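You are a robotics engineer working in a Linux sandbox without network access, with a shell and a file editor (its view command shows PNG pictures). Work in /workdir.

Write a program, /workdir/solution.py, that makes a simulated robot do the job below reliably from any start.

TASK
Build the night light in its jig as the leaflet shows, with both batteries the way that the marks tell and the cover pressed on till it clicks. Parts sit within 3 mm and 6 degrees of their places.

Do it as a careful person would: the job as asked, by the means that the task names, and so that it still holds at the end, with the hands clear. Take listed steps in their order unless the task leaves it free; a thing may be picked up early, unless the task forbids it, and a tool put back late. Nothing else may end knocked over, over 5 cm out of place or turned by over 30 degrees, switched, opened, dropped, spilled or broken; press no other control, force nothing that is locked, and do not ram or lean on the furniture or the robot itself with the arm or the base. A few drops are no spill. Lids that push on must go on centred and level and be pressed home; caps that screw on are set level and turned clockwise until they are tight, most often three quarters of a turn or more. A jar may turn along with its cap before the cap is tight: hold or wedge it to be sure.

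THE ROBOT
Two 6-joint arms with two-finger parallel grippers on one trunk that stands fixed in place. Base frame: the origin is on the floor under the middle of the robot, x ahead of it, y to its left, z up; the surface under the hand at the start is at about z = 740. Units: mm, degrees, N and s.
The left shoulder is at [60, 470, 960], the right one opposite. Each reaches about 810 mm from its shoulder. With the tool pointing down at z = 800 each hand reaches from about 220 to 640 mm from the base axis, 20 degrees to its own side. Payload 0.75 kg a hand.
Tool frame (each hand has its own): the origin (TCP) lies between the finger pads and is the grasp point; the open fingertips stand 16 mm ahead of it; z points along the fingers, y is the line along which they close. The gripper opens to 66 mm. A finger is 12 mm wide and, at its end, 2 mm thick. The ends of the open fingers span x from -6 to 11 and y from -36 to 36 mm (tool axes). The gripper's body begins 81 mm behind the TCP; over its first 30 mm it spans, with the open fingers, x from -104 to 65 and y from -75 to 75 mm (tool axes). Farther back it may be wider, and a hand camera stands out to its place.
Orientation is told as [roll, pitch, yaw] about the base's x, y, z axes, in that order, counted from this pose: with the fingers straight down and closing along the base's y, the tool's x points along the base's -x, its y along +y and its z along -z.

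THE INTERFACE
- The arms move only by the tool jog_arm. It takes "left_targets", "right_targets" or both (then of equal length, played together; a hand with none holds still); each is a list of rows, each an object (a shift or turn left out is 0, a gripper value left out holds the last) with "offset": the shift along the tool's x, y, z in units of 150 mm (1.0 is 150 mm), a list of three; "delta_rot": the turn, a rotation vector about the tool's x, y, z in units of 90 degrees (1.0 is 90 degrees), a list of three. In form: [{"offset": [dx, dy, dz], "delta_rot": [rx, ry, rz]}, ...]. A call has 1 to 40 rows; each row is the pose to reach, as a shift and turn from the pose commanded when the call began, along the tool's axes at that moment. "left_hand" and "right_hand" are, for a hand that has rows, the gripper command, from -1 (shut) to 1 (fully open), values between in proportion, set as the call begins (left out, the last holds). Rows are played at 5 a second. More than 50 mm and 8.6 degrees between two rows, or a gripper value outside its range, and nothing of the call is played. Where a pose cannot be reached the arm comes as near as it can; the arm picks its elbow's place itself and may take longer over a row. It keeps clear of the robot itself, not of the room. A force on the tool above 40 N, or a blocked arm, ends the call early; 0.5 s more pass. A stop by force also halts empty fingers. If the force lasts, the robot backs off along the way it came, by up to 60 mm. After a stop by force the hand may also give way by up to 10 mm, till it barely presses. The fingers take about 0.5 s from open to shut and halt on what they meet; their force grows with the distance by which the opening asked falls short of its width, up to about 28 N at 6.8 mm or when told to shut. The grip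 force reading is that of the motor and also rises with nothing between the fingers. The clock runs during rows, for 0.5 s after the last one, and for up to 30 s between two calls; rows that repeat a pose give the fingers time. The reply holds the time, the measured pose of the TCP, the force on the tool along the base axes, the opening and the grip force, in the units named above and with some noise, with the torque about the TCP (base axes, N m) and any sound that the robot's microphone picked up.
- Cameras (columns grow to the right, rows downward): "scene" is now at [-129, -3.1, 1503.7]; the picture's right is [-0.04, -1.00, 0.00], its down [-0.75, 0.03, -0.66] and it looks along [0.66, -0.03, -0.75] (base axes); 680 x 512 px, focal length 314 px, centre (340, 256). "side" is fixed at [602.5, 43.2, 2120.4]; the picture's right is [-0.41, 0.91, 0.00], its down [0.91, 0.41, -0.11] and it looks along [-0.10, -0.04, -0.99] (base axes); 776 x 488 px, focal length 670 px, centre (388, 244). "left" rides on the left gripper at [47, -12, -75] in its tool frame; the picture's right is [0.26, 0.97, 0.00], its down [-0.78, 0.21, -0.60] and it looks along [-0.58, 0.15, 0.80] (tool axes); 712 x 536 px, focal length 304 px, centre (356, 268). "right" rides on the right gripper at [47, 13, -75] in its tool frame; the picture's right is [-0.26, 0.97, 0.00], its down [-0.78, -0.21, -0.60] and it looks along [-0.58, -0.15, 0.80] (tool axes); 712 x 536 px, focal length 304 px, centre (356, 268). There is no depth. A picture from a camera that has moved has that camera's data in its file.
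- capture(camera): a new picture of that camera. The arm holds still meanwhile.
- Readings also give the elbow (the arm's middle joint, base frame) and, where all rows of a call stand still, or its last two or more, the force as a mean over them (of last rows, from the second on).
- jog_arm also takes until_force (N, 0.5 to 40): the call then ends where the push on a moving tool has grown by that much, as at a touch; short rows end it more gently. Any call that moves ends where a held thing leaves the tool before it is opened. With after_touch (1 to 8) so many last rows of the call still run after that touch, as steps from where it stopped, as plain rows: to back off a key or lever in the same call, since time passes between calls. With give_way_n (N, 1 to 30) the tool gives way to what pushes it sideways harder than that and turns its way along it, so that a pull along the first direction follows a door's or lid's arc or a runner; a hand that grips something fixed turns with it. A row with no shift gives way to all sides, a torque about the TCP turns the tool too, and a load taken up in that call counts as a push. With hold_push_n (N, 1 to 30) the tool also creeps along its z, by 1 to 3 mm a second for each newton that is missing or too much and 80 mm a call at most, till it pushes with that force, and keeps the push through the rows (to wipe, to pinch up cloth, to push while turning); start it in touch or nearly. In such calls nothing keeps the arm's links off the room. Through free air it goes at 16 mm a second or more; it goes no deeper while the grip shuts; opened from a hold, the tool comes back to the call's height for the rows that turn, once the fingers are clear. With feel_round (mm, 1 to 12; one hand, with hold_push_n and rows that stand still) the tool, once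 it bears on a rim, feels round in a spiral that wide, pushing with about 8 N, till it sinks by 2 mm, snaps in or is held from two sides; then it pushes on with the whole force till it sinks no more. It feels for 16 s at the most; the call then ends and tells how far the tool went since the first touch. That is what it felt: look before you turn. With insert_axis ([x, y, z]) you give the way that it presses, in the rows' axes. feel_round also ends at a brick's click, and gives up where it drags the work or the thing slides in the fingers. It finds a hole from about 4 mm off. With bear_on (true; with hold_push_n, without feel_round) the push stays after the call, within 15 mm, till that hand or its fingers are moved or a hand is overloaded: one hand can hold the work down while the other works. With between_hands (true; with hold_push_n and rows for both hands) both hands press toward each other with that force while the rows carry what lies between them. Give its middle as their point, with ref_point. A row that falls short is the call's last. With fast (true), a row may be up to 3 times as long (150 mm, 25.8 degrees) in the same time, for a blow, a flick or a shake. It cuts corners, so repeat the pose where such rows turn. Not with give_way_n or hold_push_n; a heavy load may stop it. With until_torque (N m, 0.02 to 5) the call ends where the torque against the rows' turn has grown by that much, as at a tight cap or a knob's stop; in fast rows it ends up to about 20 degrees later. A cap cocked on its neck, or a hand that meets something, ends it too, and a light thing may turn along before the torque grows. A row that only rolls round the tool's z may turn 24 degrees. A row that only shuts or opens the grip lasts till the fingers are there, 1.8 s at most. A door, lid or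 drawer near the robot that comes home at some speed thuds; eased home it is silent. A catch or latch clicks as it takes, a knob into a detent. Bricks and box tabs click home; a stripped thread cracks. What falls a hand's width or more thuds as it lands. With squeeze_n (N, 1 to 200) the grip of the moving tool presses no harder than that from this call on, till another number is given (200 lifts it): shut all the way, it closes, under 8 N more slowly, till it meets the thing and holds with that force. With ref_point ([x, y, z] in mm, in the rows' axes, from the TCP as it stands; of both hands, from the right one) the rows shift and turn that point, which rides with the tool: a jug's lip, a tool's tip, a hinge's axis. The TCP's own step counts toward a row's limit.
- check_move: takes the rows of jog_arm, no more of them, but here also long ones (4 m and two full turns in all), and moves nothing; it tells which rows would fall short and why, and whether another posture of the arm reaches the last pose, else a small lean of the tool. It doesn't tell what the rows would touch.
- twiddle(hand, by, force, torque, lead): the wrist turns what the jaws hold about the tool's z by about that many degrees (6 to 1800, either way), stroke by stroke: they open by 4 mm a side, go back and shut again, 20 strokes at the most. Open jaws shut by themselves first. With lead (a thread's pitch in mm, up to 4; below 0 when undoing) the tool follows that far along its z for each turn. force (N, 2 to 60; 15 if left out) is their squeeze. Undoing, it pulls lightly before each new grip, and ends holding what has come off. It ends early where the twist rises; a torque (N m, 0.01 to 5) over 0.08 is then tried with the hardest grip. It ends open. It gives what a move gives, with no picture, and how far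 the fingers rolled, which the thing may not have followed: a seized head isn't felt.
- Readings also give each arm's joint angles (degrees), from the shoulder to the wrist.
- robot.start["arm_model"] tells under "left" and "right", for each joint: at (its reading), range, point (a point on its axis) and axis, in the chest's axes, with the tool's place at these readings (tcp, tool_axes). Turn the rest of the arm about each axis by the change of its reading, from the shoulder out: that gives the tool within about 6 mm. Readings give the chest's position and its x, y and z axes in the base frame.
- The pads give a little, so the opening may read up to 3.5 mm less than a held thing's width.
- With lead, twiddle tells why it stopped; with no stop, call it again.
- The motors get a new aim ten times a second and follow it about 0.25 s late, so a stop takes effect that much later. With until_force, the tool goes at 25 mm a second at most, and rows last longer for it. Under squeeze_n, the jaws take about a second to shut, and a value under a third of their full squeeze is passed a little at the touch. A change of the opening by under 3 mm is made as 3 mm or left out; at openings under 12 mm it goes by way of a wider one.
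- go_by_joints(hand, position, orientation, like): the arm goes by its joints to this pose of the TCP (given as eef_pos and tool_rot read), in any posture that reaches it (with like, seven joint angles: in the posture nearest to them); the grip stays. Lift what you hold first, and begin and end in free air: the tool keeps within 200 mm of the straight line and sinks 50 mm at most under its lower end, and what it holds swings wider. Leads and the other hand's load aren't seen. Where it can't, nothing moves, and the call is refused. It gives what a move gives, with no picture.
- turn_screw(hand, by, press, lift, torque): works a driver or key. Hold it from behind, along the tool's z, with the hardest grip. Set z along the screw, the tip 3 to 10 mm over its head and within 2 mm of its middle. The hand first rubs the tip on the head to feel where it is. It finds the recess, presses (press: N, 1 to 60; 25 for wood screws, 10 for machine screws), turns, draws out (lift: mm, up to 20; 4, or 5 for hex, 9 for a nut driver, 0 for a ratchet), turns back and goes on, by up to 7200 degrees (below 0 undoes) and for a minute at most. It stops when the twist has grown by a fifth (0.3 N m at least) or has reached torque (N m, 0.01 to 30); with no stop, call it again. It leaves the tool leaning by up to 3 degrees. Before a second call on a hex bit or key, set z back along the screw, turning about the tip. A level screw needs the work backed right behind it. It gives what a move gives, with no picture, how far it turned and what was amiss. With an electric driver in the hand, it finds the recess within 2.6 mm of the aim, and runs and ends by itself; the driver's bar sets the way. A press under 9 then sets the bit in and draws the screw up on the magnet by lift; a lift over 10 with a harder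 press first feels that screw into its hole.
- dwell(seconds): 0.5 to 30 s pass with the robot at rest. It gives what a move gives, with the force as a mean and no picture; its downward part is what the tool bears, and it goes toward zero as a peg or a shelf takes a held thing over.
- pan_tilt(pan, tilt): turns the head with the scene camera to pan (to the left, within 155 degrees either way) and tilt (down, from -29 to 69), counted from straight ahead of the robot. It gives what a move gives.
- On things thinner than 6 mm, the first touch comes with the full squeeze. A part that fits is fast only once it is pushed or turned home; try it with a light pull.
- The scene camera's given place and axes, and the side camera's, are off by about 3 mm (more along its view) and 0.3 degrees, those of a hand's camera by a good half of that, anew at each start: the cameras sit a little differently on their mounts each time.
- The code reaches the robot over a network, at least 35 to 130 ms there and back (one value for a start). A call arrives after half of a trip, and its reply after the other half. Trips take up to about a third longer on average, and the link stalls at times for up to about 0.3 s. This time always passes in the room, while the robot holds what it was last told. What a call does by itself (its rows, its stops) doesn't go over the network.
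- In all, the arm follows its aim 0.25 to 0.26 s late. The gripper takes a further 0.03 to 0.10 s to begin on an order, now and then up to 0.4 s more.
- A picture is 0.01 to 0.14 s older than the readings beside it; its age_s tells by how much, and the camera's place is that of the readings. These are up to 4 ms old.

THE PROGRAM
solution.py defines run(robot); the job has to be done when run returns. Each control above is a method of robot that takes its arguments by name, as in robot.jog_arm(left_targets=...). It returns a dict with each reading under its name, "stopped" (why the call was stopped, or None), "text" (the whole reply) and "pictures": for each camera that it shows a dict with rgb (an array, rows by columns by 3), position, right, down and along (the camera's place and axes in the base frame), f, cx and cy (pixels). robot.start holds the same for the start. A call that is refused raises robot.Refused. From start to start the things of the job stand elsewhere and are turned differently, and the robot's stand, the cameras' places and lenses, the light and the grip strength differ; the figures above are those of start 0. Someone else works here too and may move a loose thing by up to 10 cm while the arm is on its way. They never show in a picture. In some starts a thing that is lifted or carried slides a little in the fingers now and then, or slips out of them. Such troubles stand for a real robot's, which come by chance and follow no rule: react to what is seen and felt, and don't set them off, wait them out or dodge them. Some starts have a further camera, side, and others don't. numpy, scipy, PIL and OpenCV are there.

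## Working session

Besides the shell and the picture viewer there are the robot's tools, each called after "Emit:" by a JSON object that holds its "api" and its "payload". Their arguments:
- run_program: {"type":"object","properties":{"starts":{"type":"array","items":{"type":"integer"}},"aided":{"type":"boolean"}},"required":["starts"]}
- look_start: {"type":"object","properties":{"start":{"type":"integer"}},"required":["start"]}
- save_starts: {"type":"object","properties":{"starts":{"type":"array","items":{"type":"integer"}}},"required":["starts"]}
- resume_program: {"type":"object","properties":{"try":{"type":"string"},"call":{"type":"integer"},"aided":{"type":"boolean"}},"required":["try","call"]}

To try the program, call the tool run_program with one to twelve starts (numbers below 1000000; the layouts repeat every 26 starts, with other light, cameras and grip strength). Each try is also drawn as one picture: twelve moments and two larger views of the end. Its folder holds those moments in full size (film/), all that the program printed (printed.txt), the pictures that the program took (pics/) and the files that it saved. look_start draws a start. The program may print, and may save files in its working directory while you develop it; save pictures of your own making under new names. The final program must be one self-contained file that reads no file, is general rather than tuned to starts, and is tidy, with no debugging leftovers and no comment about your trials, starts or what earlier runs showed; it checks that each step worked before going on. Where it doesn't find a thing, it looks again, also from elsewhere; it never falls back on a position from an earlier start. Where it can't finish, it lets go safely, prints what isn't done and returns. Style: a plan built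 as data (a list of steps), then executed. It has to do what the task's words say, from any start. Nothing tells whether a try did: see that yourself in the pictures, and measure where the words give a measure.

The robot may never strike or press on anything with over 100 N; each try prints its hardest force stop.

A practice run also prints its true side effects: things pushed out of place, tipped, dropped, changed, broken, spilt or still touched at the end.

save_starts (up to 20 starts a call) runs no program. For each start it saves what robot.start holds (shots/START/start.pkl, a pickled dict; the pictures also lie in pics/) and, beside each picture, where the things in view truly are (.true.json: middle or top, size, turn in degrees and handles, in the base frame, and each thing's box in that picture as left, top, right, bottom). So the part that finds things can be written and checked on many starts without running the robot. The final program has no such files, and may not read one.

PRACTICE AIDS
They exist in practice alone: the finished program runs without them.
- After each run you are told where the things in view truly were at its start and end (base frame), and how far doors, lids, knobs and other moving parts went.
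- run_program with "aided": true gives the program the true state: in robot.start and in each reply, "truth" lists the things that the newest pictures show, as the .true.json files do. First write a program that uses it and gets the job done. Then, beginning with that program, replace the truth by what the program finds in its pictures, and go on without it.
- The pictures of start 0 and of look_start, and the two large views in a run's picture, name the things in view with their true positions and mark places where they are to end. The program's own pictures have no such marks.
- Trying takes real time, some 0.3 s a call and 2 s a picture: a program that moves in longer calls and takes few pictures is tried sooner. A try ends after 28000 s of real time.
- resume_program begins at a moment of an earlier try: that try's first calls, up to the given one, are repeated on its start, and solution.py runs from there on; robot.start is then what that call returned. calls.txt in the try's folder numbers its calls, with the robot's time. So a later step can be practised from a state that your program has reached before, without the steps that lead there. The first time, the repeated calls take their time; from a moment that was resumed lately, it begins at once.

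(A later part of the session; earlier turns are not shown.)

```bash
cd /workdir && cat src/a_geom.py src/b_things.py
```

```text
"""Builds the night light: two batteries, the light bar, the cover and three panes, in the leaflet's order.

The head camera finds the things roughly. The hand cameras then match shape models to the edges that they
see, and one Kalman filter holds the poses of all things together with the errors of both arms. While one
hand sets a part, the other hand's camera watches from the far side.
"""
from collections import Counter
from dataclasses import dataclass
from functools import lru_cache, partial
from itertools import permutations, product
from operator import attrgetter, itemgetter
from types import SimpleNamespace

import cv2
import numpy as np
from scipy.spatial.transform import Rotation

# ---------------------------------------------------------------- geometry (mm, degrees)

X, Y, Z = np.eye(3)


def turn(vector):
    return Rotation.from_rotvec(vector, degrees=True).as_matrix()


def frame(position=(0, 0, 0), axes=np.eye(3)):
    pose = np.eye(4)
    pose[:3, :3], pose[:3, 3] = axes, position
    return pose


def inv(pose):
    return frame(-pose[:3, :3].T @ pose[:3, 3], pose[:3, :3].T)


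def apply(pose, points):
    return np.asarray(points, float) @ pose[:3, :3].T + pose[:3, 3]


def to_twist(pose):
    return np.r_[pose[:3, 3], Rotation.from_matrix(pose[:3, :3]).as_rotvec(degrees=True)]


def from_twist(twist):
    return frame(twist[:3], turn(twist[3:]))


def swing(axis, degrees):
    """Turns about the x, y or z axis (0, 1, 2) for any array of angles."""
    angle = np.radians(degrees)
    pose = np.tile(np.eye(4), np.shape(angle) + (1, 1))
    i, j = (axis + 1) % 3, (axis + 2) % 3
    pose[..., i, i] = pose[..., j, j] = np.cos(angle)
    pose[..., j, i], pose[..., i, j] = np.sin(angle), -np.sin(angle)
    return pose


def placed(x, y, z, yaw=0.0):
    return frame((x, y, z)) @ swing(2, yaw)


def raised(pose, rise):
    return frame(rise * Z) @ pose


def adjoint(pose):
    """Carries a small twist from a frame to the one in which that frame's pose is given."""
    axes = pose[:3, :3]
    return np.block([[axes, np.radians(np.cross(pose[:3, 3], axes.T).T)], [np.zeros((3, 3)), axes]])


def spread(*deviations):
    return np.diag(np.square(deviations, dtype=float))


def unit(vector):
    return vector / np.maximum(np.linalg.norm(vector, axis=-1, keepdims=True), 1e-12)


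def apart(a, b):
    """Distance and angle between two poses."""
    twist = to_twist(inv(a) @ b)
    return np.linalg.norm(twist[:3]), np.linalg.norm(twist[3:])


def heading(pose):
    return np.degrees(np.arctan2(pose[1, 0], pose[0, 0]))


# ---------------------------------------------------------------- shapes

# Colours as shares of the table's white, and how far brightness (as a logarithm) and hue may stray.
PAINTS = {
    "table": ((0.85, 0.85, 0.85), 0.45, 0.045),
    "wood": ((0.82, 0.63, 0.37), 0.45, 0.045),
    "black": ((0.19, 0.19, 0.20), 0.55, 0.05),
    "red": ((0.95, 0.33, 0.26), 0.5, 0.12),
    "white": ((0.95, 0.95, 0.95), 0.4, 0.05),
    "metal": ((0.62, 0.60, 0.60), 0.6, 0.05),
    "brown": ((0.48, 0.32, 0.25), 0.5, 0.045),
    "slot": ((0.10, 0.08, 0.06), 0.6, 0.08),
    "cell": ((0.17, 0.46, 0.28), 0.55, 0.07),
    "led": ((0.98, 0.80, 0.25), 0.35, 0.09),
    "green": ((0.30, 0.56, 0.26), 0.5, 0.06),
    "blue": ((0.22, 0.38, 0.75), 0.5, 0.08),
    "yellow": ((0.95, 0.77, 0.18), 0.45, 0.06),
    "walnut": ((0.42, 0.29, 0.22), 0.3, 0.025),
    "moss": ((0.26, 0.50, 0.33), 0.5, 0.055),
    "glow": ((1.05, 1.02, 0.94), 0.1, 0.013),
    "steel": ((0.67, 0.61, 0.56), 0.16, 0.02),
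    "paper": ((0.95, 0.95, 0.95), 0.14, 0.03),
    "finger": ((0.19, 0.19, 0.19), 0.7, 0.05),
    "unknown": ((0.5, 0.5, 0.5), 1e3, 1e3),
}
PAINT = {name: index for index, name in enumerate(PAINTS)}


class Solid:
    """A convex body between two rings of corners."""

    def __init__(self, low, high, paint, traced=True):
        n = len(low)
        self.corners = np.vstack([low, high]).astype(float)
        self.paint, self.traced = PAINT[paint], traced
        low, high = self.corners[:n], self.corners[n:]
        i, j = np.arange(n), (np.arange(n) + 1) % n
        caps = [np.cross(ring, ring[j]).sum(0) for ring in (low, high)]
        normals = unit(np.vstack([np.cross(high[j] - low, high - low[j]), caps]))
        anchors = np.vstack([(low + low[j] + high + high[j]) / 4, low[0], high[0]])
        self.centre = self.corners.mean(0)
        self.radius = np.linalg.norm(self.corners - self.centre, axis=1).max()
        self.normals = normals * np.sign(np.sum(normals * (anchors - self.centre), 1))[:, None]
        self.offsets = (self.normals @ self.corners.T).max(1)
        self.edges = self.corners[np.vstack([np.c_[i, j], np.c_[i, j] + n, np.c_[i, i + n]])]
        self.faces = np.vstack([np.c_[i, i * 0 + n], np.c_[i, i * 0 + n + 1], np.c_[(i - 1) % n, i]])

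    def cast(self, origin, rays):
        """How far along each unit ray the solid begins."""
        slope = rays @ self.normals.T
        reach = (self.offsets - self.normals @ origin) / np.where(np.abs(slope) < 1e-12, 1e-12, slope)
        enter = np.where(slope < 0, reach, 0).max(1)
        leave = np.where(slope >= 0, reach, np.inf).min(1)
        return np.where(enter < leave, enter, np.inf)

    def outline(self, eye):
        """The edges that may show from the eye: contours and sharp creases."""
        front = (self.normals @ eye > self.offsets)[self.faces]
        sharp = np.sum(self.normals[self.faces[:, 0]] * self.normals[self.faces[:, 1]], 1) < 0.8
        return np.flatnonzero((front[:, 0] != front[:, 1]) | (front.all(1) & sharp))

    def clearance(self, points):
        """A lower bound of each point's distance; below zero inside."""
        return (points @ self.normals.T - self.offsets).max(-1)


def prism(outline, axis, start, end, paint, traced=True):
    rings = [np.insert(np.asarray(outline, float), axis, level, axis=1) for level in (start, end)]
    return Solid(*rings, paint, traced)


def box(x, y, length, width, bottom, top, paint, traced=True):
    outline = np.array([[-1, -1], [1, -1], [1, 1], [-1, 1]]) * [length / 2, width / 2] + [x, y]
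    return prism(outline, 2, bottom, top, paint, traced)


def mark(x, y, length, width, level, paint):
    return box(x, y, length, width, level - 0.02, level + 0.02, paint)


def circle(a, b, radius, corners=12):
    angles = np.arange(corners) * 2 * np.pi / corners
    return np.c_[a + radius * np.cos(angles), b + radius * np.sin(angles)]


def cast(scene, eye, rays):
    """Distance and paint of what each ray meets first in a list of (solids, pose)."""
    depth, paint = np.full(len(rays), np.inf), np.full(len(rays), PAINT["unknown"])
    for solids, pose in scene:
        origin, local = apply(inv(pose), eye), rays @ pose[:3, :3]
        towards = np.array([solid.centre for solid in solids]) - origin
        slack = np.sum(towards ** 2, 1) - np.array([solid.radius for solid in solids]) ** 2
        near = (towards @ local.T > np.sqrt(np.maximum(slack, 0))[:, None]) | (slack <= 0)[:, None]
        for solid, chosen in zip(solids, near):
            chosen = np.flatnonzero(chosen)
            if len(chosen):
                distance = solid.cast(origin, local[chosen])
                first = distance < depth[chosen]
                depth[chosen[first]], paint[chosen[first]] = distance[first], solid.paint
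    return depth, paint


# ---------------------------------------------------------------- the things of the job
# Each has x along its length, -y to its front and z up from its underside (a battery: from its axis).

TABLE_TOP = 740.0
WORK_AREA = (250, 900, -520, 560)


@dataclass
class Kind:
    solids: list            # what the cameras see
    hull: list              # what the arms keep clear of
    signs: tuple = ()       # for the search: (paint, whether it is there, points)
    yaws: tuple = ()        # the turns that the search tries
    pitch: float = 8.0      # the search's grid
    blur: float = 0.0       # detail finer than this is averaged for the search
    level: float = 0.0      # its usual height over the table
    holds: tuple = ()       # where the fingertips may go: (x, y, z, turn about z, width, cost)
    margins: tuple = ()     # how much wider than that the fingers may open: (mm, cost)
    slants: tuple = ()      # how the hand may be rolled against it for a whole carry: (degrees, cost)
    picks: tuple = ()       # how the hand may be turned against it at a pick: (poses, costs)
    puts: tuple = ()        # how it may be turned against its seat at a put
    two_ended: bool = True  # whether it is the same when turned end for end
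    echoes: tuple = ()      # shifts that lay most of its pattern on itself
    sight: tuple = (0.35, 1, -0.75)  # the way from the right in which the other hand watches it go into its seat
    entry: float = 0.0      # how far over its seat it first meets the guides
    caught: float = 0.0     # how far over its seat the guides surely have it
    astray: float = 3.5     # how far beside its seat they surely don't
    headroom: float = 0.0   # the rise that frees it from its seat, and the open fingers from it
    presses: tuple = ()     # like holds: where the fingertips may press it home
    forces: tuple = ()      # the forces to try for that, through the grip and then with the fingertips


def grid(xs, ys, z):
    return np.array(list(product(xs, ys, [z])), float)


def around(length, width, z):
    """Points on the four sides of a rectangle."""
    shares = np.linspace(-0.4, 0.4, 4)
    return np.vstack([grid(shares * length, (-width / 2, width / 2), z),
                      grid((-length / 2, length / 2), shares * width, z)])


def either_way(angles):
    return [(0, 0.0)] + [(sign * angle, cost) for angle, cost in angles for sign in (-1, 1)]


def stances(rolls=(), ends=((0, 0.0),), pivot=0.0, edge=0.0):
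    """Turns end for end, and rolls about the length at the height pivot, each as (degrees, cost).

    They lift the part so that a point which lies edge to its side does not sink.
    """
    poses, costs = [], []
    for (end, end_cost), (roll, roll_cost) in product(ends, either_way(rolls)):
        poses.append(placed(0, 0, pivot + edge * np.sin(np.radians(abs(roll))), end) @ swing(0, roll) @ frame(-pivot * Z))
        costs.append(end_cost + roll_cost)
    return np.array(poses), np.array(costs)


def jig_kind():
    rim = [box(0, side * 36.73, 209.5, 16.25, 0, 12, "wood") for side in (-1, 1)]
    rim += [box(side * 95.13, 0, 19.25, 57.2, 0, 12, "wood") for side in (-1, 1)]
    chassis = [box(0, 0, 157, 43, 4, 18, "black")]
    chassis += [prism(circle(x, 0, radius), 2, 18, top, "black")
                for x in (-68, 68) for radius, top in ((5, 33), (1.9, 41.5))]
    chassis += [box(x, 0, 5.5, 13, 18, 29, "unknown", False) for x in (-57.8, 0, 57.8)]
    chassis += [box(x, y, 6, 3, 18, 25, "black", False) for x in (-48, -10, 10, 48) for y in (-8.8, 8.8)]
    signs = (("black", True, grid(np.linspace(-72, 72, 8), (-19, 19), 15)),
             ("wood", True, around(190, 74, 12)), ("wood", False, around(236, 116, 6)))
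    return Kind(rim + [box(0, 0, 171, 57.2, 4, 12, "black")] + chassis,
                [box(0, 0, 210, 90, 0, 12, "wood")] + chassis, signs, FACING_ROBOT, 5)


def tray_kind():
    board = [box(0, 0, 199.5, 229.4, 0, 8, "wood")]
    fittings = [box(x, 0, 8, 40, 8, 16, "wood", False) for x in (-40, 40)]
    fittings += [box(x, y, 6, 4, 8, 13, "wood", False) for x in (-63, -26, 26, 63) for y in (-84, -65)]
    signs = (("wood", True, around(180, 210, 8)), ("wood", False, around(222, 254, 4)))
    return Kind(board + fittings, board + fittings, signs, FACING_ROBOT, 6)


def rack_kind():
    board = [box(0, 0, 140, 179.5, 0, 17.7, "wood")]
    front, side = range(-50, 51, 25), range(-70, 71, 35)
    signs = (("wood", True, np.vstack([grid((-64, 64), side, 18), grid(front, (-90,), 5), grid(front, (-90,), 11)])),
             ("wood", False, np.vstack([grid((-85, 85), side, 6), grid(front, (-92, -96), 0)])),
             ("black", False, grid((-40, 0, 40), (-40, 0, 40), 18)))
    return Kind(board, board, signs, FACING_ROBOT, 6)


def leaflet_kind():
    def on_sheet(points):
        return np.array([(u, 0.446 * v, 0.895 * v) for u, v in points])
    stand = [prism([(-4, 0), (130, 270), (140, 270), (196, 0)], 0, -213, 213, "unknown", False)]
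    ink = [(-170, 234), (-135, 222), (-100, 210), (-20, 222), (25, 208), (135, 210), (-150, 148), (-115, 138),
           (0, 120), (0, 152), (135, 120), (135, 148), (-133, 32), (-133, 62), (-15, 44), (18, 30), (3, 75),
           (85, 48), (135, 48), (185, 48)]
    blank = [(u, v) for u in (-186, -82, -50, 52, 88, 184) for v in (118, 150)]
    blank += [(u, v) for u in (-180, -90, -50, 52) for v in (30, 60)] + [(u, 290) for u in (20, 100, 180)]
    return Kind(stand, stand, (("paper", False, on_sheet(ink)), ("paper", True, on_sheet(blank))), FACING_ROBOT)


def battery_kind():
    solids = [prism(circle(0, 0, 7, 24), 0, -25, 9, "cell"), prism(circle(0, 0, 7, 24), 0, 9, 24, "white"),
              prism(circle(0, 0, 6.4), 0, -25.02, -24.98, "unknown", False)]
    signs = (("moss", True, grid(np.linspace(-21, 5, 7), (-2, 2), 3)),
             ("moss", False, np.vstack([grid((-18, -8, 2), (-13, 13), 0), grid((-33, 17), (-3, 3), 0)])))
    holds = [(x, 0, z, 0, 14, (x / 9) ** 2 + cost) for x in range(-16, 17, 4) for z, cost in ((-4.8, 0), (-3, 1.5))]
    holds += [(0, y, z, 90, 50, 3 + abs(y) / 4 + cost) for y in (-3, 0, 3) for z, cost in ((-4.8, 0), (-3, 0.5))]
    rolls = ((6, 0.3), (12, 1.0), (18, 3), (25, 8), (33, 14))
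    return Kind(solids, [prism(circle(0, 0, 7.1, 16), 0, -25, 25, "cell")], signs, tuple(range(0, 360, 10)), 2.5,
                level=7, holds=holds, margins=((11, 0), (6, 1.5)), picks=stances(rolls, edge=2),
                puts=stances(rolls, edge=7), two_ended=False, entry=11, caught=8, headroom=30,
                presses=[(x, 0, 6.5, 0, 5, (x / 6) ** 2) for x in (-8, -4, 0, 4, 8)], forces=((6, 11), (8, 14, 22, 30)))


def bar_kind():
    body = [box(0, 0, 152, 36, 0, 7, "metal")]
    face = [mark(0, 0, 112.5, 32.2, 7, "white")]
    face += [mark((i - 3.5) * 13.72 - 0.4, j * 10.88, 8.1, 5.4, 7.03, "led") for i in range(8) for j in (-1, 0, 1)]
    face += [prism(circle(x, 0, 2.8), 2, 6.98, 7.02, "unknown") for x in (-68, 68)]
    signs = (("glow", True, grid(np.linspace(-46, 46, 7), (-7, 7), 7)), ("steel", True, grid((-66, 66), (-9, 0, 9), 7)),
             ("glow", False, around(134, 50, 7)))
    holds = [(x, 0, z, 0, 36, (x / 32) ** 2 + cost) for x in range(-56, 57, 8) for z, cost in ((-2, 0), (1.5, 0.5))]
    return Kind(body + face, body, signs, tuple(range(-180, 0, 6)), 4, blur=3.5, level=14, holds=holds,
                margins=((11, 0), (6, 1)), slants=((3, 1), (6, 5), (10, 12)), picks=stances(),
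                puts=stances(((2, 2), (4, 9)), ((0, 0), (180, 3)), edge=18), echoes=(13.72 * X, 10.88 * Y),
                entry=9, caught=4, headroom=28)


def cover_kind():
    body = [box(0, 0, 170, 56, 0, 42.4, "brown")]
    slots = [mark(0, y, 91.7, 4, 42.4, "slot") for y in (-12, 0, 12)]
    signs = (("walnut", True, np.vstack([grid(np.linspace(-78, 78, 5), (-21, 21), z) for z in (4, 39)])),
             ("walnut", False, np.vstack([around(236, 130, 22), around(210, 104, 22)])))
    holds = [(x, 0, z, 0, 56, (x / 36) ** 2 + cost) for x in range(-72, 73, 12) for z, cost in ((20, 0), (27, 0.7), (34, 3))]
    presses = [(x, 0, 42.4, yaw, 12 / np.cos(np.radians(yaw)) - 1, (x / 15) ** 2 + cost)
               for x in range(-30, 31, 10) for yaw, cost in either_way(((22, 0.5), (45, 1.5)))]
    return Kind(body + slots, body, signs, tuple(range(0, 180, 6)), 6, level=3, holds=holds, margins=((10, 0),),
                slants=((4, 1.5), (8, 6), (13, 12), (18, 20), (23, 32)), picks=stances(),
                puts=stances(((2, 2), (4, 9)), ((0, 0), (180, 0)), edge=28), echoes=(12 * Y,),
                entry=4.2, caught=3.2, headroom=48,
                presses=presses, forces=((10, 17, 24, 30), (16, 24, 30, 30)))


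def pane_kind(top_edge, paint):
    """A pane from its upper outline, counted from the shoulders over its tab."""
    top_edge = np.array(top_edge, float) + [0, TAB_DEPTH]
    solids = [prism(np.vstack([[[60, TAB_DEPTH], [-60, TAB_DEPTH]], top_edge]), 1, -1.5, 1.5, paint),
              prism([(-45, 0), (45, 0), (45, TAB_DEPTH), (-45, TAB_DEPTH)], 1, -1.5, 1.5, paint)]
    holds = [(x, 0, np.interp(x, *top_edge.T) - depth, 0, 3, (x / 30) ** 2 + (40 - depth) / 25)
             for x in range(-50, 51, 10) for depth in (16, 24, 32, 40) if np.interp(x, *top_edge.T) - depth > 22]
    return Kind(solids, solids, holds=holds, margins=((17, 0),), picks=stances(((2, 0.5), (4, 2), (6, 8)), pivot=6),
                puts=stances(((2, 2), (4, 8))), two_ended=False, sight=(1, 1, -0.8),
                entry=TAB_DEPTH, caught=7, astray=6, headroom=50)


FACING_ROBOT = tuple(range(-126, -53, 3))
TAB_DEPTH = 12.0
BAYS = (-29, 29)
MARK_REACH, MARK_SIDE = 17.8, 14.7
BATTERIES = ("first battery", "second battery")
PANES = ("meadow pane", "mountain pane", "sun pane")
FIXTURES = ("jig", "tray", "rack")
RACK_SLOTS = [placed(0, y, 17.7 - TAB_DEPTH) for y in (-65, 0, 65)]
ROOM = [box(600, 0, 1200, 1800, TABLE_TOP - 30, TABLE_TOP, "table", False),
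        box(0, 0, 380, 1100, 0, 835, "unknown", False)]


def make_kinds():
    arc = np.radians(np.linspace(180, 0, 25))
    return {"jig": jig_kind(), "tray": tray_kind(), "rack": rack_kind(), "leaflet": leaflet_kind(),
            "light bar": bar_kind(), "cover": cover_kind(), **dict.fromkeys(BATTERIES, battery_kind()),
            "meadow pane": pane_kind([(x, 48.1 - 16.3 * (x / 60) ** 2) for x in range(-60, 61, 12)], "green"),
            "mountain pane": pane_kind([(-60, 42.5), (-14, 81.2), (0, 86.1), (14, 81.2), (60, 42.5)], "blue"),
            "sun pane": pane_kind(np.c_[60 * np.cos(arc), 64.2 + 60 * np.sin(arc)], "yellow")}
```

```bash
cd /workdir && cat src/i_builder.py
```

```text
# ---------------------------------------------------------------- the job

SEATS = {**{name: ("jig", placed(bay, 0, 25)) for name, bay in zip(BATTERIES, BAYS)},
         "light bar": ("jig", placed(0, 0, 33)), "cover": ("jig", placed(0, 0, 13.8)),
         **{name: ("cover", placed(0, y, 42.4 - TAB_DEPTH)) for name, y in zip(PANES, (-12, 0, 12))}}
IN_SEAT = spread(0.5, 0.5, 0.3, 0.3, 0.2, 0.3)
LOOSE_PARTS = ("cover", "light bar") + BATTERIES
HEAD_POSES = ((0, 49), (18, 42), (-18, 42))
JIG_VIEWS = (((0.5, -0.6, -1), 260), ((0.7, -0.2, -0.9), 200), ((0.2, -0.5, -1), 170))
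SCAN_SPOTS = ((400, 120), (400, 340), (640, 340), (640, 120))
FEELERS = [(0, 0)] * 3 + [(0, 0.6), (0, -0.6), (0.8, 0), (-0.8, 0), (0, 1.1), (0, -1.1), (0, 0)]
ROUNDS = 20


class Builder:
    """The actions of the plan. Each does what is next for its aim, and returns True once it has checked that."""

    def __init__(self, robot):
        self.arms = Arms(robot)
        self.kinds, self.belief = make_kinds(), Belief(self.arms)
        self.eyes = Eyes(self.arms, self.belief, self.kinds)
        self.planner = Planner(self.eyes)
        self.hands = Hands(self.planner)
        self.seats, self.reds = dict(SEATS), np.zeros(len(BAYS))
        self.carry, self.last_side, self.clicked, self.presses = None, "left", set(), Counter()

    def carry_out(self, action, *details):
        """Repeats an action till it has worked; gives what went wrong last if it never does."""
        reason = "it would not stay in place"
        for _ in range(ROUNDS):
            try:
                self.steady()
                if action(self, *details):
                    return None
            except Trouble as trouble:
                reason = str(trouble)
                self.planner.shun(self.last_side)
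        return reason

    def steady(self):
        """Takes up the arms again after a stop, and notices a part that has left the fingers."""
        for side in SIDES:
            if self.arms[side].aim is None:
                self.arms.relax(side)
        self.eyes.update()
        if self.carry and not self.gripped(self.carry):
            name = self.carry.name
            self.release(None)
            self.belief.loosen(name, loose_doubt(name))

    # -------------------------------- getting ready

    def make_way(self):
        for side in sorted(SIDES, key=lambda side: -SIDES[side] * self.belief.pose(side)[1, 3]):
            self.arms.go(side, PARKED)
        return all(np.abs(self.arms[side].joints - PARKED).max() < 8 for side in SIDES)

    def survey(self, names):
        """Looks for things with the head camera, from several sides if need be."""
        for pan, tilt in HEAD_POSES:
            if missing := [name for name in names if name not in self.belief.local]:
                self.arms.call("pan_tilt", pan=pan, tilt=tilt)
                self.eyes.survey(missing)

    def take_stock(self):
        self.survey(FIXTURES + ("leaflet",) + LOOSE_PARTS)
        if any(name not in self.belief.local for name in FIXTURES):
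            raise Trouble("the jig, the tray or the rack is not in sight")
        found = [name for name in BATTERIES if name in self.belief.local]
        for name, pose in zip(found, sorted(map(self.belief.pose, found), key=lambda pose: -pose[1, 3])):
            self.belief.put(name, pose, loose_doubt(name))
        return True

    def study_jig(self, side):
        """Learns an arm's errors from pictures of its own fingers and of the jig, and reads the marks in the bays."""
        for gap in (44, 66):
            self.hands.grip(side, gap)
            self.eyes.track(self.eyes.capture(side), side, f"{side} hand")
        sightings = 0
        for towards, distance in JIG_VIEWS:
            if sightings < 2 or np.abs(self.reds).min() < 0.15:
                self.hands.watch(side, apply(self.belief.pose("jig"), 18 * Z), towards * np.array([1, SIDES[side], 1]), distance)
                if self.eyes.look(side, "jig"):
                    sightings += 1
                    self.reds += [self.eyes.redness(side, bay + MARK_REACH) - self.eyes.redness(side, bay - MARK_REACH)
                                  for bay in BAYS]
        self.hands.park(side)
        if sightings < 2 or np.abs(self.reds).min() < 0.15:
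            raise Trouble("the jig and its marks could not be made out")
        for name, red in zip(BATTERIES, self.reds):
            self.seats[name] = "jig", SEATS[name][1] @ swing(2, 0 if red > 0 else 180)
        return True

    # -------------------------------- finding a part

    def look_down(self, point, distance, lean=0.3):
        """Takes the camera of a near hand over a point; gives that hand."""
        side = self.last_side if abs(point[1]) < 60 else "left" if point[1] > 0 else "right"
        outward = unit((point - SHOULDER * [1, SIDES[side], 1]) * [1, 1, 0])
        self.hands.watch(side, point, lean * outward - Z, distance)
        return side

    def inspect(self, name):
        """Looks at a part from close by, and checks that its loose neighbours still lie where they did."""
        if name not in self.belief.local:
            return False
        if name in PANES:
            side = self.look_down(apply(self.belief.pose(name), 45 * Z), 190, 0.9)
            return self.eyes.look(side, "cover", name)
        side = self.look_down(self.belief.pose(name)[:3, 3], 180)
        seen = self.eyes.look(side, name)
        for other in LOOSE_PARTS:
            if other != name and other in self.belief.local and self.belief.parent[other] is None:
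                pose = self.belief.pose(other)
                if self.eyes.track(self.eyes.view, side, other) is False and not self.eyes.search(side, other):
                    self.belief.put(other, pose, loose_doubt(other))
        return seen or self.eyes.search(side, name) and self.eyes.look(side, name)

    def guesses(self, name):
        """Puts a missing part at one likely place after another: a pane in its slots, others where the cameras find them."""
        if name in PANES:
            for base, place in (("rack", self.eyes.slots[name]), self.seats[name]):
                self.belief.put(name, place, IN_SLOT, base)
                yield
            return
        self.eyes.forget(name)
        self.survey((name,))
        yield
        for place in self.eyes.spare_leads[name]:
            self.belief.put(name, place, loose_doubt(name))
            yield
        for sign, (x, y) in product(SIDES.values(), SCAN_SPOTS):
            side = self.look_down(np.array([x, sign * y, TABLE_TOP]), 300)
            self.eyes.look(side)
            self.eyes.search(side, name)
            yield

    def tell_ends(self, name):
        """Has each hand in turn look at a battery, till it is plain which end is the white one."""
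        axis, _, _, point = self.belief.pose(name)[:3].T
        for side in sorted(SIDES, key=lambda side: SIDES[side] * point[1]):
            if self.eyes.votes.get(name, 0) < 0.1:
                self.hands.watch(side, point, axis * np.sign(axis @ (point - SHOULDER * [1, SIDES[side], 1])) - 1.5 * Z, 200)
                self.eyes.look(side, name)

    def on_seat(self, name):
        over, beside = self.misfit(name, self.target(*self.seats[name]))
        return over < self.kinds[name].caught and beside < self.kinds[name].astray

    def locate(self, name):
        """Finds a part. If it was set on its seat and the hands don't see it there at once, a closer look decides."""
        base, place = self.seats[name]
        if name in self.belief.local and self.belief.parent[name] == base:
            if self.look_both(base, name) and self.on_seat(name):
                return
            self.belief.put(name, place, loose_doubt(name) / 2, base)
        if not self.inspect(name):
            self.withdraw()
            if not any(self.inspect(name) for _ in self.guesses(name)):
                raise Trouble(f"the {name} is nowhere to be seen")

    def look_both(self, base, name):
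        """Tracks a part and what it is set on, first with the watching hand; tells whether either camera saw it."""
        return any([self.eyes.look(side, base, name) for side in (OTHER[self.last_side], self.last_side)])

    def target(self, base, place):
        return self.belief.pose(base) @ place

    def misfit(self, name, goal):
        """How far the worse end of a part lies over a pose, and how far beside it."""
        ends = np.outer((-1, 1), self.kinds[name].hull[-1].corners[:, 0].max() * X)
        here, there = apply(self.belief.pose(name), ends), apply(goal, ends)
        offsets = min([here - there, here - there[::-1]][:1 + self.kinds[name].two_ended], key=np.linalg.norm)
        return offsets[:, 2].max(), np.linalg.norm(offsets[:, :2], axis=1).max()

    # -------------------------------- handling a part

    def gripped(self, carry):
        widest = carry.width / (1 - carry.grip[2, 1] ** 2) + 2.5
        return carry.width - min(5, 0.7 * carry.width) < self.arms[carry.side].gap < widest

    def line_up(self, side, node, goal, rises, look):
        """Comes down toward a goal in stages, and looks before each."""
        for rise in rises:
            look()
            self.hands.come(side, node, raised(goal(), rise))
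            self.hands.trim(side, node, goal(), 0.7)

    def reach(self, side, name, grip, gap, rises):
        """Brings the fingers down to a pose on a part that lies still, and gives how far over it they stay.

        A pane shows only its edge from there, so its slot is watched.
        """
        hand, planned = f"{side} hand", self.belief.pose(name)

        def goal():
            return self.belief.pose(name) @ grip

        def look():
            if name in PANES:
                self.eyes.look(side, self.belief.parent[name])
            elif self.eyes.look(side, name) is False or max(apart(planned, self.belief.pose(name))) > 8:
                self.hands.rise(side, 25)
                raise Trouble(f"the {name} is not where it was")

        self.last_side = side
        self.hands.grip(side, gap)
        self.hands.travel(side, self.hands.posture_for(side, hand, raised(goal(), self.kinds[name].headroom)))
        self.line_up(side, hand, goal, rises, look)
        self.hands.come(side, hand, raised(goal(), 0.5), rises[-1] - 1)
        self.hands.sink(side, hand, goal())
        return self.hands.height(hand, goal())

    def pick(self, carry):
        name, side, headroom = carry.name, carry.side, self.kinds[carry.name].headroom
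        arrived = self.reach(side, name, carry.stance @ carry.grip, carry.opening, (headroom - 9, headroom - 9, 6)) < 3.2
        if arrived:
            self.hands.grip(side, 0)
        if not (arrived and self.gripped(carry)):
            self.hands.grip(side, carry.opening)
            self.hands.rise(side, headroom)
            self.belief.loosen(name, loose_doubt(name))
            raise Trouble(f"the fingers missed the {name}")
        self.carry, self.presses[name] = carry, 0
        self.eyes.take_hold(side, name)
        self.lift(carry)

    def lift(self, carry):
        """Draws the part in the hand straight up. If it binds, the arm eases and tries again; if it sticks, it is let go."""
        top = raised(self.belief.pose(carry.name), self.kinds[carry.name].headroom)
        for _ in range(2):
            try:
                return self.hands.rise(carry.side, -self.hands.height(carry.name, top))
            except Trouble:
                self.steady()
                if not self.carry:
                    raise
        self.release(None)
        raise Trouble(f"the {carry.name} sticks")

    def release(self, parent):
        """Opens the fingers and draws them off; the part is then taken to rest on the parent."""
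        carry = self.carry
        self.hands.grip(carry.side, release_gap(max(carry.width, self.arms[carry.side].gap)))
        self.eyes.let_go(carry.name, parent)
        self.carry = None
        self.hands.rise(carry.side, self.kinds[carry.name].headroom)

    def bring(self):
        """Carries the part in the hand over its place; gives the stance in which it is to be put there."""
        name, side, target = self.carry.name, self.carry.side, self.target(self.carry.base, self.carry.place)
        put = self.planner.put(self.carry, target)
        if not put:
            raise Trouble(f"the {name} can't be put down as it is held")
        self.hands.travel(side, self.hands.posture_for(side, name, raised(target @ put[1], self.kinds[name].headroom)))
        self.belief.loosen(name, pad_doubt(self.belief.local[name], SLID) / 4)
        return put[1]

    def lay_down(self):
        name, side, goal = self.carry.name, self.carry.side, self.carry.place @ self.bring()
        self.eyes.look(side, name)
        goal[:2, 3] += np.clip(self.belief.pose(name)[:2, 3] - goal[:2, 3], -12, 12)
        self.hands.come(side, name, raised(goal, 2), 14)
        self.hands.sink(side, name, raised(goal, -8))
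        self.release(None)

    def insert(self):
        """Sets the part in the hand lightly on its place, again and again till the guides have it, and lets it go."""
        name, side, base = self.carry.name, self.carry.side, self.carry.base
        kind, stance, clicks = self.kinds[name], self.bring(), self.arms.clicks

        def goal():
            return self.target(base, self.carry.place) @ stance

        def look():
            if not self.look_both(base, name) and base != "rack":
                self.belief.loosen(name, pad_doubt(self.belief.local[name], SLID))
                raise Trouble(f"the {name} can't be seen in the hand")

        avoid = [shape for rise in (0, kind.headroom) for shape in
                 self.planner.arm_as_obstacle(side, self.hands.posture_for(side, name, raised(goal(), rise)))]
        self.hands.watch(OTHER[side], goal()[:3, 3] + kind.entry * Z, kind.sight * np.array([1, SIDES[side], 1]), 200, avoid)
        if self.misfit(name, goal())[1] > 30:
            stance = self.bring()
        self.line_up(side, name, goal, (kind.headroom - 9, kind.entry + 7), look)
        look()
        for x, y in FEELERS:
            aim = goal() @ frame((x, y, 0))
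            self.hands.come(side, name, raised(aim, kind.entry - 3))
            self.hands.sink(side, name, aim)
            if self.arms.clicks > clicks:
                break
            self.hands.trim(side, name, aim, 0.4)
            self.belief.loosen(f"{side} hand", HAND_PLAY)
            self.belief.loosen(name, pad_doubt(self.belief.local[name], PINCHED) / 2)
            look()
            if self.misfit(name, goal())[0] < kind.caught:
                break
        else:
            raise Trouble(f"the {name} does not go into its place")
        if kind.forces and (self.arms.clicks > clicks or self.arms.push_till_click(side, kind.forces[0])):
            self.clicked.add(name)
        self.release(base)

    def set_aside(self):
        """Gives the part in the hand another place to go to: a pane's slot in the rack, or a free part of the table."""
        carry = self.carry
        if carry.name in PANES:
            carry.base, carry.place = self.seats[carry.name] if carry.base == "rack" else ("rack", self.eyes.slots[carry.name])
        else:
            carry.base, carry.place = None, self.planner.nearest_rest(carry)

    def deliver(self):
        """Puts the part in the hand where it is bound. After a setback it is lifted clear, and after two set aside."""
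        carry = self.carry
        try:
            self.insert() if carry.base else self.lay_down()
        except Trouble:
            self.steady()
            if self.carry:
                over, beside = self.misfit(carry.name, self.target(carry.base, carry.place))
                if beside < 30 and over < self.kinds[carry.name].headroom:
                    self.hands.rise(carry.side, self.kinds[carry.name].headroom - over)
                carry.setbacks += 1
                if carry.setbacks % 2 == 0:
                    self.set_aside()
            raise

    def press(self, name):
        """Presses a part home with the fingertips."""
        self.presses[name] += 1
        if touch := self.planner.touch(name, self.last_side):
            side, grip, gap = touch
            clicks = self.arms.clicks
            self.reach(side, name, grip, gap, (16, 8))
            if self.arms.clicks > clicks or self.arms.push_till_click(side, self.kinds[name].forces[1]):
                self.clicked.add(name)
            self.hands.rise(side, self.kinds[name].headroom)
            self.belief.loosen(name, 4 * LET_GO)

    def choose_carry(self, name):
        """The next carry for a part, or for another one that lies in its way."""
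        if carry := self.planner.first_carry(name, self.target(*self.seats[name])):
            if carry.place is None:
                carry.base, carry.place = self.seats[name]
            return carry
        for other in LOOSE_PARTS:
            if other in self.belief.local and other not in (name, *self.eyes.fixed) and self.planner.in_the_way(name, other):
                self.locate(other)
                if carry := self.planner.relay(other, self.target(*self.seats[other])):
                    return carry
        raise Trouble(f"neither hand can take the {name} to its seat")

    def seat(self, name):
        """Takes a part one stage nearer to its seat. It is there once it has clicked or is seen there."""
        kind, (base, place) = self.kinds[name], self.seats[name]
        if self.carry:
            self.deliver()
            return False
        if name not in self.clicked:
            self.locate(name)
            if kind.forces and self.on_seat(name) and self.presses[name] < 2:
                self.press(name)
                return False
            if not self.on_seat(name) or self.misfit(name, self.target(base, place))[0] > (1.5 if kind.forces else 3):
                if name in BATTERIES:
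                    self.tell_ends(name)
                self.pick(self.choose_carry(name))
                return False
        self.belief.put(name, place, IN_SLOT if name in PANES else IN_SEAT, base)
        self.eyes.fixed.add(name)
        return True

    # -------------------------------- ending

    def put_away(self):
        if self.carry:
            if self.carry.base not in (None, "rack"):
                self.set_aside()
            self.deliver()
        return not self.carry

    def let_down(self):
        """Lowers what is still in the hand till something bears it, and lets it go."""
        if self.carry:
            pose = self.belief.pose(self.carry.name)
            self.hands.sink(self.carry.side, self.carry.name, raised(pose, TABLE_TOP - pose[2, 3]))
            self.release(None)
        return True

    def withdraw(self):
        for side in (OTHER[self.last_side], self.last_side):
            self.hands.park(side)
        return True


PLAN = [("move the arms out of the head camera's view", Builder.make_way),
        ("find the things on the table", Builder.take_stock),
        ("study the jig with the left hand", Builder.study_jig, "left"),
        ("study the jig with the right hand", Builder.study_jig, "right"),
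        *[(f"fit the {name}", Builder.seat, name) for name in SEATS],
        ("take the hands clear", Builder.withdraw)]
RETREAT = [Builder.put_away, Builder.let_down, Builder.withdraw]


def run(robot):
    builder = Builder(robot)
    for index, (_, action, *details) in enumerate(PLAN):
        if reason := builder.carry_out(action, *details):
            for last_action in RETREAT:
                builder.carry_out(last_action)
            print(f"Stopped because {reason}. Not done: " + "; ".join(step[0] for step in PLAN[index:]))
            return
    print("The night light is built.")
```

```bash
cd /workdir && cat src/c_vision.py src/e_belief.py
```

```text
# ---------------------------------------------------------------- seeing

def tone(rgb):
    """Brightness and two hue values of white-balanced colours."""
    total = np.maximum(rgb.sum(-1), 0) + 0.25
    red, green, blue = np.moveaxis(rgb, -1, 0)
    return np.stack([np.log(total), (red - green) / total, (green - blue) / total], -1)


TONES = tone(np.array([colour for colour, _, _ in PAINTS.values()]))
PALE = np.isin(list(PAINTS), ("table", "white", "metal", "unknown"))
SPREADS = np.array([(light, hue, hue) for _, light, hue in PAINTS.values()])


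def mismatch(tones, paint):
    return np.sum(((tones - TONES[paint]) / SPREADS[paint]) ** 2, -1)


def table_white(rgb):
    """The colour of the brighter part of the table, which fills much of every picture."""
    pixels = rgb[::4, ::4].reshape(-1, 3).astype(float)
    pixels = pixels[pixels.sum(1) > np.percentile(pixels.sum(1), 55)]
    grey = np.ptp(pixels, axis=1) / pixels.max(1)
    return np.percentile(pixels[grey <= np.percentile(grey, 60)], 60, axis=0)


class View:
    """A picture with its lens; all geometry here is in the camera's frame."""

    def __init__(self, picture, white=None):
        self.pose = frame(picture["position"], Rotation.from_matrix(
            np.c_[picture["right"], picture["down"], picture["along"]]).as_matrix())
        self.f, self.centre = picture["f"], np.array([picture["cx"], picture["cy"]]) - 0.5
        self.white = table_white(picture["rgb"]) if white is None else white
        self.rgb = cv2.GaussianBlur((picture["rgb"] / self.white).astype(np.float32), (0, 0), 0.6)
        self.size = np.array(self.rgb.shape[1::-1])

    def project(self, points):
        return self.centre + self.f * points[..., :2] / np.maximum(points[..., 2:], 1e-3)

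    def rays(self, pixels):
        flat = (pixels - self.centre) / self.f
        return unit(np.concatenate([flat, np.ones_like(flat[..., :1])], -1))

    def inside(self, pixels, margin=3):
        return np.all((pixels > margin) & (pixels < self.size - 1 - margin), -1)

    def colours(self, pixels):
        grid = pixels.astype(np.float32).reshape(-1, pixels.shape[-2], 2)
        found = cv2.remap(self.rgb, grid, None, cv2.INTER_LINEAR, borderMode=cv2.BORDER_REPLICATE)
        return found.reshape(pixels.shape[:-1] + (3,))

    def trace(self, solids, pose, others, spacing=4.0):
        """Points on the visible edges of a shape, with their normals and the paints on both sides."""
        eye = inv(pose)[:3, 3]
        ends = np.vstack([solid.edges[solid.outline(eye)] for solid in solids if solid.traced])
        seen = apply(pose, ends)
        length = np.linalg.norm(ends[:, 1] - ends[:, 0], axis=1) * self.f / np.maximum(seen[..., 2].mean(1), 60)
        counts = np.clip(np.round(length / spacing), 1, 120).astype(int)
        edge = np.repeat(np.arange(len(ends)), counts)
        share = (np.arange(len(edge)) - (np.cumsum(counts) - counts)[edge] + 0.5) / counts[edge]
        along = ends[edge, 1] - ends[edge, 0]
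        points = ends[edge, 0] + share[:, None] * along
        seen = apply(pose, points)
        pixels = self.project(seen)
        tangent = self.project(apply(pose, points + 1e-3 * along)) - pixels
        weight = np.minimum(np.linalg.norm(tangent, axis=1) * 1e3 / counts[edge] / spacing, 1)
        keep = (seen[:, 2] > 15) & self.inside(pixels, 4) & (weight > 0.15)
        points, seen, pixels, weight = points[keep], seen[keep], pixels[keep], weight[keep]
        normals = unit(tangent[keep] @ [[0, 1], [-1, 0]])
        probes = pixels + np.array([0, -0.4, 0.4, -1.8, 1.8])[:, None, None] * normals
        depth, paint = cast([(solids, pose)] + others, np.zeros(3), self.rays(probes).reshape(-1, 3))
        depth, paint = depth.reshape(5, -1), paint.reshape(5, -1)
        keep = (depth[0] > np.linalg.norm(seen, axis=1) - 0.5) & (paint[1] != paint[2])
        keep &= (paint[1] == paint[3]) & (paint[2] == paint[4])
        if solids[0].paint != PAINT["finger"]:
            keep &= np.all(paint != PAINT["finger"], 0)
        return points[keep], pixels[keep], normals[keep], paint[1:3, keep], weight[keep]

    def search(self, pixels, normals, paints, reach):
        """Along each normal, the offset of the best edge between the two paints, and its merit."""
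        pace = 0.5 if reach < 12 else 1.0
        side, slope = int(2 / pace), int(1 / pace)
        steps = np.arange(-round(reach / pace) - side, round(reach / pace) + side + 1) * pace
        line = pixels[:, None] + steps[:, None] * normals[:, None]
        tangent = (normals @ [[0, 1], [-1, 0]])[:, None]
        profile = sum(self.colours(line + k * tangent) for k in (-1, 0, 1)) / 3
        change = np.linalg.norm(np.roll(profile, -slope, 1) - np.roll(profile, slope, 1), axis=2)
        tones = tone(profile)
        before, after = tones[:, :-2 * side], tones[:, 2 * side:]
        first, second = paints[0][:, None], paints[1][:, None]
        misfit = [np.minimum(mismatch(here, paint), np.where(paint == PAINT["table"], 4, 99))
                  + 2 * (paint == PAINT["unknown"]) for here, paint in ((before, first), (after, second))]
        wanted = unit((TONES[second] - TONES[first]) * [1, 6, 6])
        agree = np.sum(unit((after - before) * [1, 6, 6]) * wanted, -1)
        agree = np.where((first == PAINT["unknown"]) | (second == PAINT["unknown"]), 1, np.clip(agree + 0.3, 0, 1))
        lower, middle, upper = (change[:, side + k:len(steps) - side + k] for k in (-1, 0, 1))
        merit = (middle >= lower) * (middle > upper) * middle ** 2 / (middle ** 2 + 0.1 ** 2)
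        merit *= agree * np.exp(-(misfit[0] + misfit[1]) / 10) * self.inside(line[:, side:-side], 1)
        best = np.arange(len(pixels)), np.argmax(merit * np.exp(-(steps[side:-side] / reach) ** 2), 1)
        bend = np.minimum(lower[best] - 2 * middle[best] + upper[best], -1e-6)
        shift = np.clip(0.5 * (lower[best] - upper[best]) / bend, -0.5, 0.5)
        return steps[side:-side][best[1]] + pace * shift, merit[best]


class Fit:
    """The pose of a shape in a picture, drawn from a guess toward the edges that are seen.

    share tells how much of its clear outline was found and count at how many points; expected is that
    outline's length in points. knowledge and pull are the normal equations of the edges alone.
    """

    def __init__(self, view, solids, guess, doubt, others, start, leeway):
        """doubt is the guess's covariance, as a twist in the shape's frame; the search from start takes leeway of it."""
        self.pose, self.share, self.count, self.expected, self.surprise = start, 0.0, 0.0, 0.0, 0.0
        trust = np.linalg.inv(doubt)
        for reach in self.reaches(view, solids, leeway ** 2 * doubt):
            points, pixels, normals, paints, weight = view.trace(solids, self.pose, others, 4 + reach / 6)
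            if len(points) < 6:
                self.share = self.count = 0.0
                return
            offsets, merit = view.search(pixels, normals, paints, reach)
            targets = pixels + offsets[:, None] * normals
            for width in np.array([0.6, 0.4, 0.25, 0.2]) * reach:
                seen = apply(self.pose, points)
                error = np.sum((targets - view.project(seen)) * normals, 1)
                slopes = self.slopes(view, points, normals)
                worth = weight * merit / (1 + (error / max(width, 0.7)) ** 2) ** 2 / (0.8 + reach / 8) ** 2
                self.knowledge, pull = slopes.T * worth @ slopes, slopes.T @ (worth * error)
                step = np.linalg.solve(self.knowledge + trust, pull - trust @ to_twist(inv(guess) @ self.pose))
                self.pose, self.pull = self.pose @ from_twist(step), pull - self.knowledge @ step
            clear = weight * ~(PALE[paints[0]] & PALE[paints[1]])
            self.count, self.expected = np.sum(clear * (np.abs(error) < 1.2) * (merit > 0.15)), clear.sum()
            self.share = self.count / max(self.expected, 1)
        moved = to_twist(inv(guess) @ self.pose)
        self.surprise = np.sqrt(moved @ trust @ moved)

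    @property
    def merit(self):
        return self.count - (self.expected - self.count) - self.surprise ** 2

    def slopes(self, view, points, normals):
        """How far each point moves along its normal in the picture, for a twist of the shape."""
        seen = apply(self.pose, points)
        depth = np.maximum(seen[:, 2:], 30)
        shift = np.c_[normals, -np.sum(normals * seen[:, :2], 1) / depth[:, 0]] * view.f / depth @ self.pose[:3, :3]
        return np.c_[shift, np.radians(np.cross(points, shift))]

    def reaches(self, view, solids, doubt):
        """Search widths in pixels, from what the doubt allows down to a narrow one."""
        corners = np.vstack([solid.corners for solid in solids if solid.traced])
        corners = corners[view.inside(view.project(apply(self.pose, corners)), -80)]
        if not len(corners):
            return []
        slopes = np.vstack([self.slopes(view, corners, np.tile(way, (len(corners), 1))) for way in np.eye(2)])
        widest = np.clip(2.5 * np.sqrt(np.percentile(np.sum(slopes @ doubt * slopes, 1), 80)), 6, 60)
        return np.geomspace(widest, 3, int(np.log(widest / 3) / 0.45) + 2)


def hunt(view, camera, kind, hidden):
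    """The places of a kind of thing on the table, the likeliest first.

    hidden marks the pixels that show something else and so tell nothing.
    """
    x0, x1, y0, y1 = WORK_AREA
    xs, ys = np.arange(x0, x1, kind.pitch), np.arange(y0, y1, kind.pitch)
    centres, back = grid(xs, ys, TABLE_TOP + kind.level), inv(camera)
    blur = kind.blur * view.f * max(-camera[2, 2], 0.6) / (camera[2, 3] - TABLE_TOP)
    tones = tone(cv2.GaussianBlur(view.rgb, (0, 0), blur) if blur else view.rgb)
    misfits = {paint: np.pad(np.where(hidden, 0.5, np.clip(mismatch(tones, PAINT[paint]) / 8 - 0.25, 0, 1)), 1,
                             constant_values=0.5) for paint, _, _ in kind.signs}

    def misfit(paint, present, points):
        pixels = np.clip(np.round(view.project(apply(back, points))) + 1, 0, view.size + 1).astype(int)
        found = misfits[paint][pixels[..., 1], pixels[..., 0]]
        return found if present else 1 - found

    paint, present, points = kind.signs[0]
    near = (misfit(paint, present, centres + points[:, 2].mean() * Z) < 0.4).reshape(len(xs), -1).astype(np.uint8)
    span = 2 * int(np.linalg.norm(points[:, :2], axis=1).min() / kind.pitch) + 5
    centres = centres[cv2.dilate(near, np.ones((span, span), np.uint8)).ravel() > 0]
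    weights = [1.0] + [1 / (len(kind.signs) - 1)] * (len(kind.signs) - 1)
    costs = np.array([sum(weight / 2 * misfit(paint, present, centres[:, None] + apply(swing(2, yaw), points)).mean(1)
                          for weight, (paint, present, points) in zip(weights, kind.signs)) for yaw in kind.yaws])
    places = []
    while len(places) < 3 and costs.size and costs.min() < 0.42:
        yaw, best = np.unravel_index(np.argmin(costs), costs.shape)
        nearby = np.linalg.norm(centres - centres[best], axis=1) < 20
        turned = (np.array(kind.yaws) - kind.yaws[yaw] + 90) % 180 - 90
        same_way = np.abs((np.array(kind.yaws) - kind.yaws[yaw] + 180) % 360 - 180) < (181 if kind.two_ended else 30)
        weight = np.maximum(costs[yaw, best] + 0.03 - costs[:, nearby], 0) * (same_way & (np.abs(turned) < 30))[:, None]
        weight /= weight.sum()
        places.append(placed(*weight.sum(0) @ centres[nearby], kind.yaws[yaw] + weight.sum(1) @ turned))
        costs[:, nearby] = 1
    return places


# ---------------------------------------------------------------- what is where

JOINT_ERRORS = spread(0.6, 0.7, 1.2, 2.0, 2.0, 4.0)
HAND_PLAY = spread(0.5, 0.5, 0.5, 0.2, 0.2, 0.2)
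MOUNT_ERROR = spread(1.5, 1.5, 3.0, 0.2, 0.2, 0.2)
MODEL_ERROR = spread(0.1, 0.1, 0.15, 0.15, 0.1, 0.08)


class Belief:
    """A Kalman filter over a tree of frames, with six numbers to each.

    "left" is that arm, with the errors of its joint readings; "left hand" is the true tool, which has some
    play of its own; "left camera" rides on it. A thing hangs on the base frame or on the hand that holds it.
    """

    def __init__(self, arms):
        self.local, self.parent, self.slot, self.doubt = {}, {}, {}, np.zeros((0, 0))
        self.joints = {side: arms[side].joints for side in SIDES}
        for side in SIDES:
            self.put(side, np.zeros(6), JOINT_ERRORS)
            self.put(f"{side} hand", np.eye(4), HAND_PLAY, side)

    def put(self, name, local, doubt, parent=None):
        if name not in self.slot:
            self.slot[name] = slice(len(self.doubt), len(self.doubt) + 6)
            self.doubt = np.pad(self.doubt, (0, 6))
        self.local[name], self.parent[name], slot = local, parent, self.slot[name]
        self.doubt[slot] = self.doubt[:, slot] = 0
        self.doubt[slot, slot] = doubt

    def forget(self, name):
        self.local.pop(name, None)

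    def hang(self, name, parent, doubt):
        """Lets a thing ride on another frame from now on, where it is."""
        slopes, local = self.slopes(parent, name), self.relative(parent, name)
        shared, slot = slopes @ self.doubt, self.slot[name]
        own = shared @ slopes.T
        self.doubt[slot], self.doubt[:, slot] = shared, shared.T
        self.doubt[slot, slot] = own + doubt
        self.local[name], self.parent[name] = local, parent

    def loosen(self, name, doubt):
        self.doubt[self.slot[name], self.slot[name]] += doubt

    def follow(self, side, joints):
        """Takes new joint readings; the farther the hand went, the less its former play tells."""
        way, angle = apart(tool_at(side, self.joints[side]), tool_at(side, joints))
        kept, hand = np.exp(-way / 120 - angle / 30 - 0.003), f"{side} hand"
        self.joints[side], self.local[hand] = joints, from_twist(kept * to_twist(self.local[hand]))
        self.doubt[self.slot[hand]] *= kept
        self.doubt[:, self.slot[hand]] *= kept
        self.loosen(hand, (1 - kept ** 2) * HAND_PLAY)

    def pose(self, name):
        if name is None:
            return np.eye(4)
        if name in SIDES:
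            return tool_at(name, self.joints[name] + self.local[name])
        return self.pose(self.parent[name]) @ self.local[name]

    def relative(self, viewer, name):
        return inv(self.pose(viewer)) @ self.pose(name)

    def slopes(self, viewer, name):
        """How the pose of a thing, as seen from the viewer, depends on all the numbers."""
        pose, slopes = self.pose(name), np.zeros((6, len(self.doubt)))
        for node, sign in ((name, 1), (viewer, -1)):
            while node is not None:
                slopes[:, self.slot[node]] += sign * (
                    joint_slopes(node, self.joints[node] + self.local[node], pose) if node in SIDES
                    else adjoint(inv(pose) @ self.pose(node)))
                node = self.parent[node]
        return slopes

    def relative_doubt(self, viewer, name):
        slopes = self.slopes(viewer, name)
        return slopes @ self.doubt @ slopes.T

    def tell(self, viewer, name, pose, deviations):
        """Takes in a pose that is known without a picture."""
        self.learn(viewer, name, SimpleNamespace(pose=pose, knowledge=np.linalg.inv(spread(*deviations)), pull=np.zeros(6)))

    def learn(self, viewer, name, fit):
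        """Takes in what a fit has measured."""
        blunt = np.linalg.inv(np.eye(6) + fit.knowledge @ MODEL_ERROR)
        knowledge, pull = blunt @ fit.knowledge, blunt @ fit.pull
        start, change = dict(self.local), np.zeros(len(self.doubt))
        for _ in range(3):
            slopes = self.slopes(viewer, name)
            shared = self.doubt @ slopes.T
            gain = shared @ np.linalg.inv(np.eye(6) + knowledge @ slopes @ shared)
            error = to_twist(inv(self.relative(viewer, name)) @ fit.pose) + slopes @ change
            change = gain @ (knowledge @ error + pull)
            for node, local in start.items():
                step = change[self.slot[node]]
                self.local[node] = local + step if node in SIDES else local @ from_twist(step)
        self.doubt = self.doubt - gain @ knowledge @ shared.T
        self.doubt = (self.doubt + self.doubt.T) / 2
```

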